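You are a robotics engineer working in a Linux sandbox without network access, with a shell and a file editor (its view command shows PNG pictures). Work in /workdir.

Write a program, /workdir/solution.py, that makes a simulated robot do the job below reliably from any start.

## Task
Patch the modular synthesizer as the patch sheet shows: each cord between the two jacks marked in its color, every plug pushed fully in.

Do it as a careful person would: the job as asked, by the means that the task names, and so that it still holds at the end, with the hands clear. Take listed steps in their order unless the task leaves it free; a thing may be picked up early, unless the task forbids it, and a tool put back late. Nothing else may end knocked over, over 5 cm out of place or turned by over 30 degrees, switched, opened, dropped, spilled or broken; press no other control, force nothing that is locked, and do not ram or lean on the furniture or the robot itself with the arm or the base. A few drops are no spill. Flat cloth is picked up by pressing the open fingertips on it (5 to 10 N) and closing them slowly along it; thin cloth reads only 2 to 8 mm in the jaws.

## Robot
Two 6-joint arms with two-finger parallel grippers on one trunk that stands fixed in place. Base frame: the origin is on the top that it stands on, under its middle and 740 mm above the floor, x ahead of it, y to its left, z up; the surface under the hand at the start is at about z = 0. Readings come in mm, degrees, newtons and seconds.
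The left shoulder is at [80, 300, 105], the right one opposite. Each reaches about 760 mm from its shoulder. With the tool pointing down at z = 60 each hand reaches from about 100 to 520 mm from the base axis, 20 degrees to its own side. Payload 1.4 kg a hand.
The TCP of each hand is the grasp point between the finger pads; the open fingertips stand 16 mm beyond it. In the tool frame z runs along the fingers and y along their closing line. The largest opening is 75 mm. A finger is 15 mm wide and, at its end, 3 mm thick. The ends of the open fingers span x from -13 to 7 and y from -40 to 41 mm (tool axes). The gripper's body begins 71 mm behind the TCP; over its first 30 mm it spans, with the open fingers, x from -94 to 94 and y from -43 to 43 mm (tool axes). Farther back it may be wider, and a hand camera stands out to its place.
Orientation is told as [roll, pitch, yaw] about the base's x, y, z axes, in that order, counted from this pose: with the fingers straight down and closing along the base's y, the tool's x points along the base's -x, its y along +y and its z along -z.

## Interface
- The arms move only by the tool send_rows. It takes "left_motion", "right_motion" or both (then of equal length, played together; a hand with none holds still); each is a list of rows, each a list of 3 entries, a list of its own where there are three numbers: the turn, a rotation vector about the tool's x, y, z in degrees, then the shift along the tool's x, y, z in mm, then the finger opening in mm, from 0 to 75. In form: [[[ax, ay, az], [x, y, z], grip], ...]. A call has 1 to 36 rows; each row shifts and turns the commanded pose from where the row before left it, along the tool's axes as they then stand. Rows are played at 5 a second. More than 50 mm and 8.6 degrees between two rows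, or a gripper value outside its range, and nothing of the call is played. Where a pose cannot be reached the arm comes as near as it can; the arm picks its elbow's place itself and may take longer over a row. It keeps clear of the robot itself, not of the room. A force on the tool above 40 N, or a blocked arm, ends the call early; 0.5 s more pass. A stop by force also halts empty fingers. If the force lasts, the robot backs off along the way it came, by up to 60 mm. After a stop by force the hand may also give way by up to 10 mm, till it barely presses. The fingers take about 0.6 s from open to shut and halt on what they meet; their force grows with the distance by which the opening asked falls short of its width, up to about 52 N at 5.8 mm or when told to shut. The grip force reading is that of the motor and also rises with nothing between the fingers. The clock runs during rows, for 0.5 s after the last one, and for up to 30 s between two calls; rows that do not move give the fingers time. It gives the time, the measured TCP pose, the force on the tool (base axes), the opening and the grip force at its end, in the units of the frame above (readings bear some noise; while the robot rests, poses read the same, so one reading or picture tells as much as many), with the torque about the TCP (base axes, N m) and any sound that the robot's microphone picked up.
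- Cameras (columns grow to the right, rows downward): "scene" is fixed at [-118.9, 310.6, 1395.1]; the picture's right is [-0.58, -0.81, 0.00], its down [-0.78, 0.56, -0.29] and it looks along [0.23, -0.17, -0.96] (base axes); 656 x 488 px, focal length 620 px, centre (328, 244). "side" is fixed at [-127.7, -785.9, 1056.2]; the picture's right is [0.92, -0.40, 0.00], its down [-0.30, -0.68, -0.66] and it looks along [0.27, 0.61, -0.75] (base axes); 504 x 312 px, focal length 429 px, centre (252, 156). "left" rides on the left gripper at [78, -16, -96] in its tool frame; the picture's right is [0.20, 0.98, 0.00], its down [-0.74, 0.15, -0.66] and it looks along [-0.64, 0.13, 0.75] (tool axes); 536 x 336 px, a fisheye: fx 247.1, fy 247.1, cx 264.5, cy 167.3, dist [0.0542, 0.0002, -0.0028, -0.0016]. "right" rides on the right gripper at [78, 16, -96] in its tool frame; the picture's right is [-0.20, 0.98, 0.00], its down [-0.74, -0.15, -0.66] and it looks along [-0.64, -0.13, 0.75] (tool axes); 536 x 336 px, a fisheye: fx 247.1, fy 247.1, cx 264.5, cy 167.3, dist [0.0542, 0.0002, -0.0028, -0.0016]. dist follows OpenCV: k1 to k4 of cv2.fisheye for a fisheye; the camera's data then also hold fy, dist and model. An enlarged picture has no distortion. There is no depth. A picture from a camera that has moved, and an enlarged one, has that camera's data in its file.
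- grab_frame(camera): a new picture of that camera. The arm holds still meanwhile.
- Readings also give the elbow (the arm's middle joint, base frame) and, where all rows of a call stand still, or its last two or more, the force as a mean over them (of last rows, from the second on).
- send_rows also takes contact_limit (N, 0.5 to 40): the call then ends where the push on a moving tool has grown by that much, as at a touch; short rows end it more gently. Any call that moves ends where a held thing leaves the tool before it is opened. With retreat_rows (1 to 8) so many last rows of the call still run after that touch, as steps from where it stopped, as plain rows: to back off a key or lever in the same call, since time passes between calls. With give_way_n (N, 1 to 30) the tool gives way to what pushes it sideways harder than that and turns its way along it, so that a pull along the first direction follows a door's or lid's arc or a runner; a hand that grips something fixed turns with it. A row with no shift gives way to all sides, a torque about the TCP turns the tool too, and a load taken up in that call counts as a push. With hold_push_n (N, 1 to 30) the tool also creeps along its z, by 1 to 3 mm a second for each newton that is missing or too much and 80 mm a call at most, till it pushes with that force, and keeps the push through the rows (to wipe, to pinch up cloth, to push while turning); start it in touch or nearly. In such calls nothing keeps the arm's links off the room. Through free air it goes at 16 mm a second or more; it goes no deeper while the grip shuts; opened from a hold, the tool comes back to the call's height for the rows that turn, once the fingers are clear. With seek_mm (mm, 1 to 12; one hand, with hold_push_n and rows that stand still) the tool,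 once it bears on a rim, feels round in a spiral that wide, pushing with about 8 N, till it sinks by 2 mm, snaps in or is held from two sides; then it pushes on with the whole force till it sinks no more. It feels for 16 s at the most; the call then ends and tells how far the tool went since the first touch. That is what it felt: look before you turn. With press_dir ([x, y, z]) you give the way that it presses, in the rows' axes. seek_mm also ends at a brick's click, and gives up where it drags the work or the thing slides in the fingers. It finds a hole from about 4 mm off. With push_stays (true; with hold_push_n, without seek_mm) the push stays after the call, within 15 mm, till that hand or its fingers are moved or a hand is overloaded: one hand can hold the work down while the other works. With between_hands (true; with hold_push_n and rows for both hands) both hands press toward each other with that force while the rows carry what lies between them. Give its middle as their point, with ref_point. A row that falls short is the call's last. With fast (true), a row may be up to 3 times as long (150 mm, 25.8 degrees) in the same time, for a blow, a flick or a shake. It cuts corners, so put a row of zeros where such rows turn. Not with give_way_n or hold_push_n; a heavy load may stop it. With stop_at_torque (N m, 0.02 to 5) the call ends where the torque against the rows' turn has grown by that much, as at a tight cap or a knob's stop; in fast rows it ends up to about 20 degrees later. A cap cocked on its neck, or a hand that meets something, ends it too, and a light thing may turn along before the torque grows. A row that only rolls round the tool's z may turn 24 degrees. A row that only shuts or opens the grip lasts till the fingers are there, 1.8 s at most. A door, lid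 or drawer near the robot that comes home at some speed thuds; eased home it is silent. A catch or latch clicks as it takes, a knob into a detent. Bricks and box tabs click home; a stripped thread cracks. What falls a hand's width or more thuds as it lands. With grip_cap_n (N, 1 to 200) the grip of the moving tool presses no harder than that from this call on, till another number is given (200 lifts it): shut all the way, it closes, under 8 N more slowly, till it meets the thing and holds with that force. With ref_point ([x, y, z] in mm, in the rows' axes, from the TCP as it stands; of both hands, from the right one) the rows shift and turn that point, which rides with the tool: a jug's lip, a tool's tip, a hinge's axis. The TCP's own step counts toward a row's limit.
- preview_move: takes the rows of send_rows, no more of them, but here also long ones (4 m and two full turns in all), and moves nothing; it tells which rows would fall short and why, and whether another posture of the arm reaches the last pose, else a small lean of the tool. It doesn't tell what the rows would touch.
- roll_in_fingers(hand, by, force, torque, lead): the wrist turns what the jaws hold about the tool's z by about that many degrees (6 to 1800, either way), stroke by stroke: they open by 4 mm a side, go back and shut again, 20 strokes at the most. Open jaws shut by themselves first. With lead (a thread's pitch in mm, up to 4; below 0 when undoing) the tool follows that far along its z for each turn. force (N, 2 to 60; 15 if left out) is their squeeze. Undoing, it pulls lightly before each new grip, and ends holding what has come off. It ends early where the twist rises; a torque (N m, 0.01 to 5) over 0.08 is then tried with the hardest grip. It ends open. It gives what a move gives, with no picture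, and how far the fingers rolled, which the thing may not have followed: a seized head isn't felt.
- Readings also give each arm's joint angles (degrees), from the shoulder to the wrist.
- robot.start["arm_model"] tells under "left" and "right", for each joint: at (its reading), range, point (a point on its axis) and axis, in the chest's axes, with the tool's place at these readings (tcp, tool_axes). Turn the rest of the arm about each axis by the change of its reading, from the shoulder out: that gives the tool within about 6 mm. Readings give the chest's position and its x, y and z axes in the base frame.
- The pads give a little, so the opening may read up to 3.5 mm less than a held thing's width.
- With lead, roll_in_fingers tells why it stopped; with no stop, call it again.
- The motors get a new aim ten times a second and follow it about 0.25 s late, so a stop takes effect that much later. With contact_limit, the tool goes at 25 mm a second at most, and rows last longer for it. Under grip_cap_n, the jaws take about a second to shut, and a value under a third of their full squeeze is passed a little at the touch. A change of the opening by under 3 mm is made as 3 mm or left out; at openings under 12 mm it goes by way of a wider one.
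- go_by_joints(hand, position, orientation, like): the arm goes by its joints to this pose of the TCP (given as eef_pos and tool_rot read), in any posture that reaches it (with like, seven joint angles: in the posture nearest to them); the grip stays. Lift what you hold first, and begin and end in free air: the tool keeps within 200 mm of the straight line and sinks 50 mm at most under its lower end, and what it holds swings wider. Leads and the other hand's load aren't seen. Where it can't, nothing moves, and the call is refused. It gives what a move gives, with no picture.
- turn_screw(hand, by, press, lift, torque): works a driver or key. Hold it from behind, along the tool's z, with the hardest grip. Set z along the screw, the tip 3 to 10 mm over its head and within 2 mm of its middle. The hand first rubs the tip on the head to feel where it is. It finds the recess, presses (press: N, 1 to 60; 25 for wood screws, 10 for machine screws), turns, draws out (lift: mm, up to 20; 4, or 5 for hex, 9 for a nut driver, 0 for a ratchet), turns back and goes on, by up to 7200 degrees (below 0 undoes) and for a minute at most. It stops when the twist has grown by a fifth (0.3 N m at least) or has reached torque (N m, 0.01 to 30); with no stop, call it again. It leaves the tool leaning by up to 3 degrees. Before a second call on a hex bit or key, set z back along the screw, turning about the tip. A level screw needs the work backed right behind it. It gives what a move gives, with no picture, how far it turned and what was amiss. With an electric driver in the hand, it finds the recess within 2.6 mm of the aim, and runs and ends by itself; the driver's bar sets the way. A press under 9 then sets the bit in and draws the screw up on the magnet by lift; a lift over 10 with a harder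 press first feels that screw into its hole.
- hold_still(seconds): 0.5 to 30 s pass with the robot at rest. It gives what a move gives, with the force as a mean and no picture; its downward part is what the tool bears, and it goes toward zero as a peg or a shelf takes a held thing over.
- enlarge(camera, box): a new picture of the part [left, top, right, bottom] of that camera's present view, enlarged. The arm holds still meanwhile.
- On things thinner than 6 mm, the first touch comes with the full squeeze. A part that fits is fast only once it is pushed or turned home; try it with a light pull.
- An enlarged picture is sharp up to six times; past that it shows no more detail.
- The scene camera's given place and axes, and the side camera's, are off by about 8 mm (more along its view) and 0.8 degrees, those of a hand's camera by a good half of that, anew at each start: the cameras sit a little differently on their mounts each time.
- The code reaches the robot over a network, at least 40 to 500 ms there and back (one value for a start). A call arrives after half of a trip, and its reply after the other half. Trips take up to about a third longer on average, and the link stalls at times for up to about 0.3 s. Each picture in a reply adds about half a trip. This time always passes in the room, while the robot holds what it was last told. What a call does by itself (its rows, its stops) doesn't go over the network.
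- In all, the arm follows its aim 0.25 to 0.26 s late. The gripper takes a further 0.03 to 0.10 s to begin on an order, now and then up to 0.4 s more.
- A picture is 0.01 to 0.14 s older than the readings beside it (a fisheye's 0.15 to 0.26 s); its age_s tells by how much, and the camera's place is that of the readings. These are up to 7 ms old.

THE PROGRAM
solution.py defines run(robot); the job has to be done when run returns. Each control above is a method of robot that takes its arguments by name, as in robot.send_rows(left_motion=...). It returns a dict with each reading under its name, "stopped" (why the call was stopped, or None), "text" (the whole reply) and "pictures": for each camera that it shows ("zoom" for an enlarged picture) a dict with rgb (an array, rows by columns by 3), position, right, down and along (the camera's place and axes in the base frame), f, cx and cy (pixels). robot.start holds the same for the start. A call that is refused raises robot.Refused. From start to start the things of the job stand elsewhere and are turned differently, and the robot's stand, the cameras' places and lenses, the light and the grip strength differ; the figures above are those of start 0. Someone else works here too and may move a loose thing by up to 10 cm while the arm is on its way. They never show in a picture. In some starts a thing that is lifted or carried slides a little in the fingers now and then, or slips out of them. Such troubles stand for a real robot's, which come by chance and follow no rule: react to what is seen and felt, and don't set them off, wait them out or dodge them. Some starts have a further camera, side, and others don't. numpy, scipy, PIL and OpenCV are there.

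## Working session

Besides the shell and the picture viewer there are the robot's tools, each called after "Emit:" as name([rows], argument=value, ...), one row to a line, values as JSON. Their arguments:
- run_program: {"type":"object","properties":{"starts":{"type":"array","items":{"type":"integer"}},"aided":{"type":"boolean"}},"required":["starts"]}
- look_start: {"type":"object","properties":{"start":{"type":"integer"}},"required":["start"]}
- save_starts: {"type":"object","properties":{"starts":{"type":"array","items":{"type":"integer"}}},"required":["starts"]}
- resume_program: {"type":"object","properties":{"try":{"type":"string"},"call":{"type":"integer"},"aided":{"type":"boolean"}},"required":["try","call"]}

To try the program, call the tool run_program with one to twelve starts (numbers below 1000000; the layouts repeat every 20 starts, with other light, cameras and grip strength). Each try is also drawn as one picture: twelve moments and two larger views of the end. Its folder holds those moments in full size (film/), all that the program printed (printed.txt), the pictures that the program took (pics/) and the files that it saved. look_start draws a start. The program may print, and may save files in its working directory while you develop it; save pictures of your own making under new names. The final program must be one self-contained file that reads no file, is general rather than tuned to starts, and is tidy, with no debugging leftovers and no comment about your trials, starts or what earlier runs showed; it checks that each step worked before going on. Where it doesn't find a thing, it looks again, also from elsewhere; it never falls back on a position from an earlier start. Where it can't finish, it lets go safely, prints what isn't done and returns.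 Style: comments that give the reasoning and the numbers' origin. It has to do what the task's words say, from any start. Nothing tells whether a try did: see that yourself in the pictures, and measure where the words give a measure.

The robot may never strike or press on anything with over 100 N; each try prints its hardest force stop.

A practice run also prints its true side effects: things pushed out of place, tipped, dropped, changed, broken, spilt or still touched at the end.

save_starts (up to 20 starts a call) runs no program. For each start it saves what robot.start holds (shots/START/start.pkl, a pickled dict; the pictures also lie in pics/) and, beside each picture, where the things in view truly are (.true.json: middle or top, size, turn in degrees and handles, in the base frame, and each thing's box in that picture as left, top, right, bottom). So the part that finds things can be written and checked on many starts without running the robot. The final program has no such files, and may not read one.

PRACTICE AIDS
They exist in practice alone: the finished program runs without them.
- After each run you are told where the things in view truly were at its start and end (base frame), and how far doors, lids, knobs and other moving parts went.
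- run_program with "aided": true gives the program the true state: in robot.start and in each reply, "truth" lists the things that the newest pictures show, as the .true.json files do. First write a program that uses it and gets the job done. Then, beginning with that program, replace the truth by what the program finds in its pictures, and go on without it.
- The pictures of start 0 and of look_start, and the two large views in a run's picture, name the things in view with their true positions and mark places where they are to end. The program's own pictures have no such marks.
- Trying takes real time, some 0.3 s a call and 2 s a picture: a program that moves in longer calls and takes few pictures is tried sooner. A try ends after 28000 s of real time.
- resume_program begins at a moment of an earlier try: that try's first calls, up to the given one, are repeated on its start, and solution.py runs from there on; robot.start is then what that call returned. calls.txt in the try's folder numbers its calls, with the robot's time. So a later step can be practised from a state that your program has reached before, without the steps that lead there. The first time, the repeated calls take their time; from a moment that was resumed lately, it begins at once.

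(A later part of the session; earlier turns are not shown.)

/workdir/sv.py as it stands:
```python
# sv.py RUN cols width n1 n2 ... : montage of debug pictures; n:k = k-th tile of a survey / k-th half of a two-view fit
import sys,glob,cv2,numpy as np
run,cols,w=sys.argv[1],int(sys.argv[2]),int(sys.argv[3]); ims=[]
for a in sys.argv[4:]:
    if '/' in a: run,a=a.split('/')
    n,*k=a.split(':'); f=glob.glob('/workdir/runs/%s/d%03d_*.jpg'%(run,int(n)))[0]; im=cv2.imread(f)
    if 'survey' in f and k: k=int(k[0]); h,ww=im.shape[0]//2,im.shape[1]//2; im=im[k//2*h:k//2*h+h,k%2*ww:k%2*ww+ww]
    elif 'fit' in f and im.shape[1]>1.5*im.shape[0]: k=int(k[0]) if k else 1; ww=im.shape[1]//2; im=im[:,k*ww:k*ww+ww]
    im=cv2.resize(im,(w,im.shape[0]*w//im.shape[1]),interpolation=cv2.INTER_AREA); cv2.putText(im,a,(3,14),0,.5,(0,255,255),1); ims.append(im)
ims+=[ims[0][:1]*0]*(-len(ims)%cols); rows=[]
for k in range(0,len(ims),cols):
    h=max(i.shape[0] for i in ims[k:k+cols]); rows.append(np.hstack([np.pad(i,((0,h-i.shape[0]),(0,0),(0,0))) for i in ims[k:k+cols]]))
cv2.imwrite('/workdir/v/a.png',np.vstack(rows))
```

View /workdir/v/a.png

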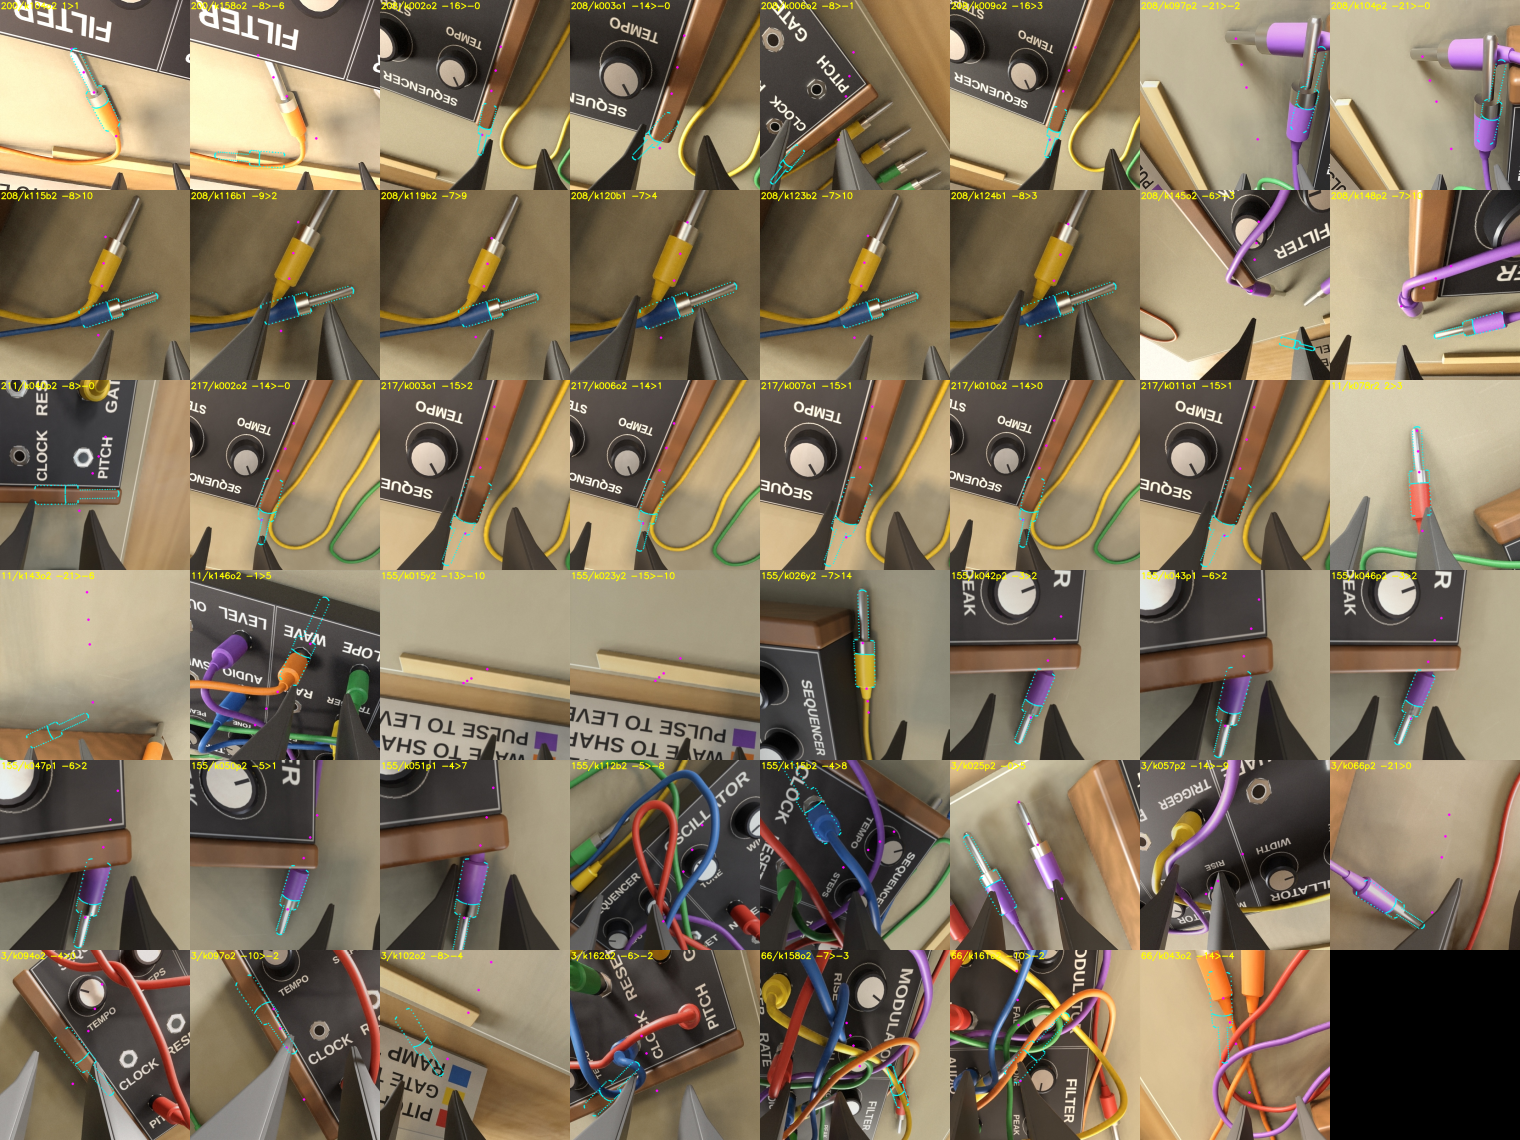

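```bash
cd /workdir; grep -c "no bearings" runs/020*/log.txt; grep -h "heard\|TEXT" runs/020*/log.txt | cut -c1-200 | grep -v "left the tool" | head -50; grep -n -B12 -A4 "139" runs/020_start3/log.txt | cut -c1-220 | head -70
```

```text
runs/020_start0/log.txt:0
runs/020_start11/log.txt:1
runs/020_start155/log.txt:0
runs/020_start22/log.txt:0
runs/020_start3/log.txt:4
runs/020_start45/log.txt:0
runs/020_start66/log.txt:0
runs/020_start88/log.txt:0
 351 TEXT ['stops so far: 1, the hardest at 40 N', 'stopped in row 3 (left hand): the force on the tool passed its limit at 40 N (the readings are from after the stop); the commanded pose is now the m
 398    heard  pop l p[ -4.  115.4  61.1] f[-0.8 -1.1 -2. ] w12.8
2189    heard  pop l p[50.4  7.2 60. ] f[ 1.8 -2.1 -1.5] w13.9
1836    heard  pop l p[ 30.5 145.  134.9] f[-0.2  0.1 -1. ] w12.5
2830 TEXT ['stops so far: 1, the hardest at 40 N', 'stopped in row 3 (left hand): the force on the tool passed its limit at 40 N (the readings are from after the stop); the commanded pose is now the m
2871    heard  pop l p[  -4.5 -110.7   60.2] f[-0.7  0.7 -2.2] w12.5
2165    heard  pop l p[  38.1 -102.9   58.3] f[-0.6  0.8 -1. ] w12.5
2282 TEXT ['stops so far: 1, the hardest at 40 N', 'stopped in row 4 (left hand): the force on the tool passed its limit at 40 N (the readings are from after the stop); the commanded pose is now the m
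2129 TEXT ['stops so far: 1, the hardest at 139 N', 'stopped in row 5 (left hand): the force on the tool passed its limit at 139 N (the readings are from after the stop); the commanded pose is now the
 184 TEXT ['stops so far: 1, the hardest at 40 N', 'stopped in row 5 (left hand): the force on the tool passed its limit at 40 N (the readings are from after the stop); the commanded pose is now the m
 233    heard  pop l p[ 41.2 -20.9  59.1] f[-0.7  0.5 -2.8] w12.5
 422 TEXT ['stops so far: 2, the hardest at 40 N', 'stopped in row 3 (left hand): the force on the tool passed its limit at 40 N (the readings are from after the stop); the commanded pose is now the m
 472    heard  pop l p[ -4.9 110.   63.8] f[-0.6 -0.3 -1.6] w12.5
 740 TEXT ['stops so far: 3, the hardest at 40 N', 'stopped in row 3 (left hand): the force on the tool passed its limit at 40 N (the readings are from after the stop); the commanded pose is now the m
 787    heard  pop l p[-3.9 21.3 66.4] f[ 1.   0.8 -1.4] w12.5
1394    heard  pop l p[ 40.7 109.2 138.5] f[-1.5 -0.5 -1.7] w12.8
1-   2 grip 4
2-  95 cal [6, 6] [265.4 131.2  61. ]
3- 106 SURVEY 1 10/12 y[ 10 265 -45] az178 r-4 y[ 10 225 -45] az177 r-6 real 86
4- 106  pick l 
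5- 125      fit 2 y[  7 225 -44] az180 r-4 s0.38 [1, 1]
6- 129      fit 3 y[  7 225 -43] az180 r-5 s0.39 [1]
7: 139      held 4 [-6 13] 0,1 a28 s0.31 w13.4
8: 139  picked l p[  9.9 228.7  -7.1] f[ 0.4 -0.4 -0.9] w13.4
9- 159   arc f2.0 short-3.0 dz2.5 y105 w13.4
10- 166      held 5 [-13  21] 1,0 a70 s0.20 w12.5
11- 166  enter 12
12- 176    back 1.25 6
--
292-1994   arc f0.0 short0.0 dz-1.5 y65 w12.7
293-1994    took [-4  5] -0,1 a67 s0.00 az 190 w12.7
294-1994  enter 2
295-2000    back 1.25 137
296-2008    settle [ 0.1 -0.2 -0.2]
297-2013    pushed 14 19.2  [ 2. -2.  7.]
298-2016    back 12.0 138
299-2016    in az 190
300-2021    settle [-0.5  0.3 -0.8]
301-2027    pushed 27 29.7  [ 3. -2. 15.]
302-2029    pushed 33 36.1 snap [ 2.  1. 26.]
303-2030    pushed 22 35.7  [-0.  0. 22.]
304:2036    back -0.25 139
305-2036    SEATED 2
306-2048 SURVEY 140 3/4 real 2974
307-2048  take l 8
308-2067    no bearings
309-2067    back 21.5 141
310-2078    settle [-1.6 -1.8  1.1]
311-2085 !! Trying again: the blue plug in back jack 1 was not gripped.
312-2085    scene 142
313-2098 SURVEY 143 1/4 real 3022
314-2098  take l 8
315-2117    no bearings
316-2117    back 20.25 144
317-2127    settle [-4.7  0.1 -1.2]
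318:2129 TEXT ['stops so far: 1, the hardest at 139 N', 'stopped in row 5 (left hand): the force on the tool passed its limit at 139 N (the readings are from after the stop); the commanded pose is now the measured one']
319:2132 !! Trying again: the left arm stopped (stopped in row 5 (left hand): the force on the tool passed its limit at 139 N (the readings are from after the stop); the commanded pose is now the measured one).
320-2132    scene 145
321-2145 SURVEY 146 4/5 b[56 95  7] az44 r13 real 3069
322-2145 !! Trying again: the blue plug cannot be reached.
323-2145    scene 147
324-2145 SURVEY 148 4/5 b[55 95  7] az44 r13 real 3080
325-2145 !! Trying again: the blue plug cannot be reached.
326-2145    scene 149
327-2145 SURVEY 150 4/5 g[ 88 207 -45] az173 r-2 real 3090
328-2145  pick l 
329-2184      fit 151 g[ 87 206 -45] az174 r-2 s0.40 [1, 1]
330-2188      fit 152 g[ 86 208 -45] az174 r-2 s0.34 [1]
331-2198      held 153 [-6 11] 1,-0 a20 s0.28 w13.7
332-2198  picked l p[ 83.9 225.2 -11.2] f[ 1.  -0.9 -0.8] w13.7
333-2214   arc f2.0 short6.9 dz5.3 y-63 w13.4
334:2214 TEXT ['stops so far: 1, the hardest at 139 N', 'stopped in row 5 (left hand): the held thing left the tool; the commanded pose is now the measured one']
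335-2217 !! Trying again: the left arm stopped (stopped in row 5 (left hand): the held thing left the tool; the commanded pose is now the measured one).
336-2217    scene 154
337-2231 SURVEY 155 4/5 real 3143
338-2248   search 156 p[ 109 -237  -45] az267 r-16
339-2248  pick r 
340-2261      fit 157 p[  92 -232  -22] az283 r-35 s0.28 [1, 1]
341-2265      fit 158 p[  93 -232  -21] az286 r-37 s0.26 [1]
342-2279      held 159 [-4  6] -0,-1 a29 s0.22 w13.9
343-2279  picked r p[  94.9 -235.6   12.9] f[ 0.1 -0.5 -1.4] w13.9
344:2296 TEXT ['stops so far: 1, the hardest at 139 N', 'stopped in row 11 (right hand): the held thing left the tool; the commanded pose is now the measured one']
345-2300 !! Trying again: the right arm stopped (stopped in row 11 (right hand): the held thing left the tool; the commanded pose is now the measured one).
346-2300    scene 160
347-2315 SURVEY 161 4/5 o[ 27 183   7] az232 r11 o[ 37 199 -45] az231 r5 real 3200
348-2315  pick l 
```

```bash
cd /workdir; python3 sv.py 020_start3 3 480 140:1 141 142 143:1 144 145; tail -12 runs/020_start3/printed.txt | cut -c1-300; grep -n " 212[0-9]\| 213[0-2]" runs/020_start3/calls.txt | cut -c1-260 | tail -8
```

```text
1089:1089 2122.3 s send_rows
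1090:1090 2123.8 s send_rows
1091:1091 2125.3 s send_rows
1092:1092 2126.8 s send_rows
1093:1093 2129.2 s send_rows
1094:1094 2131.0 s send_rows
1095:1095 2132.1 s go_by_joints
1096:1096 2132.5 s enlarge
```

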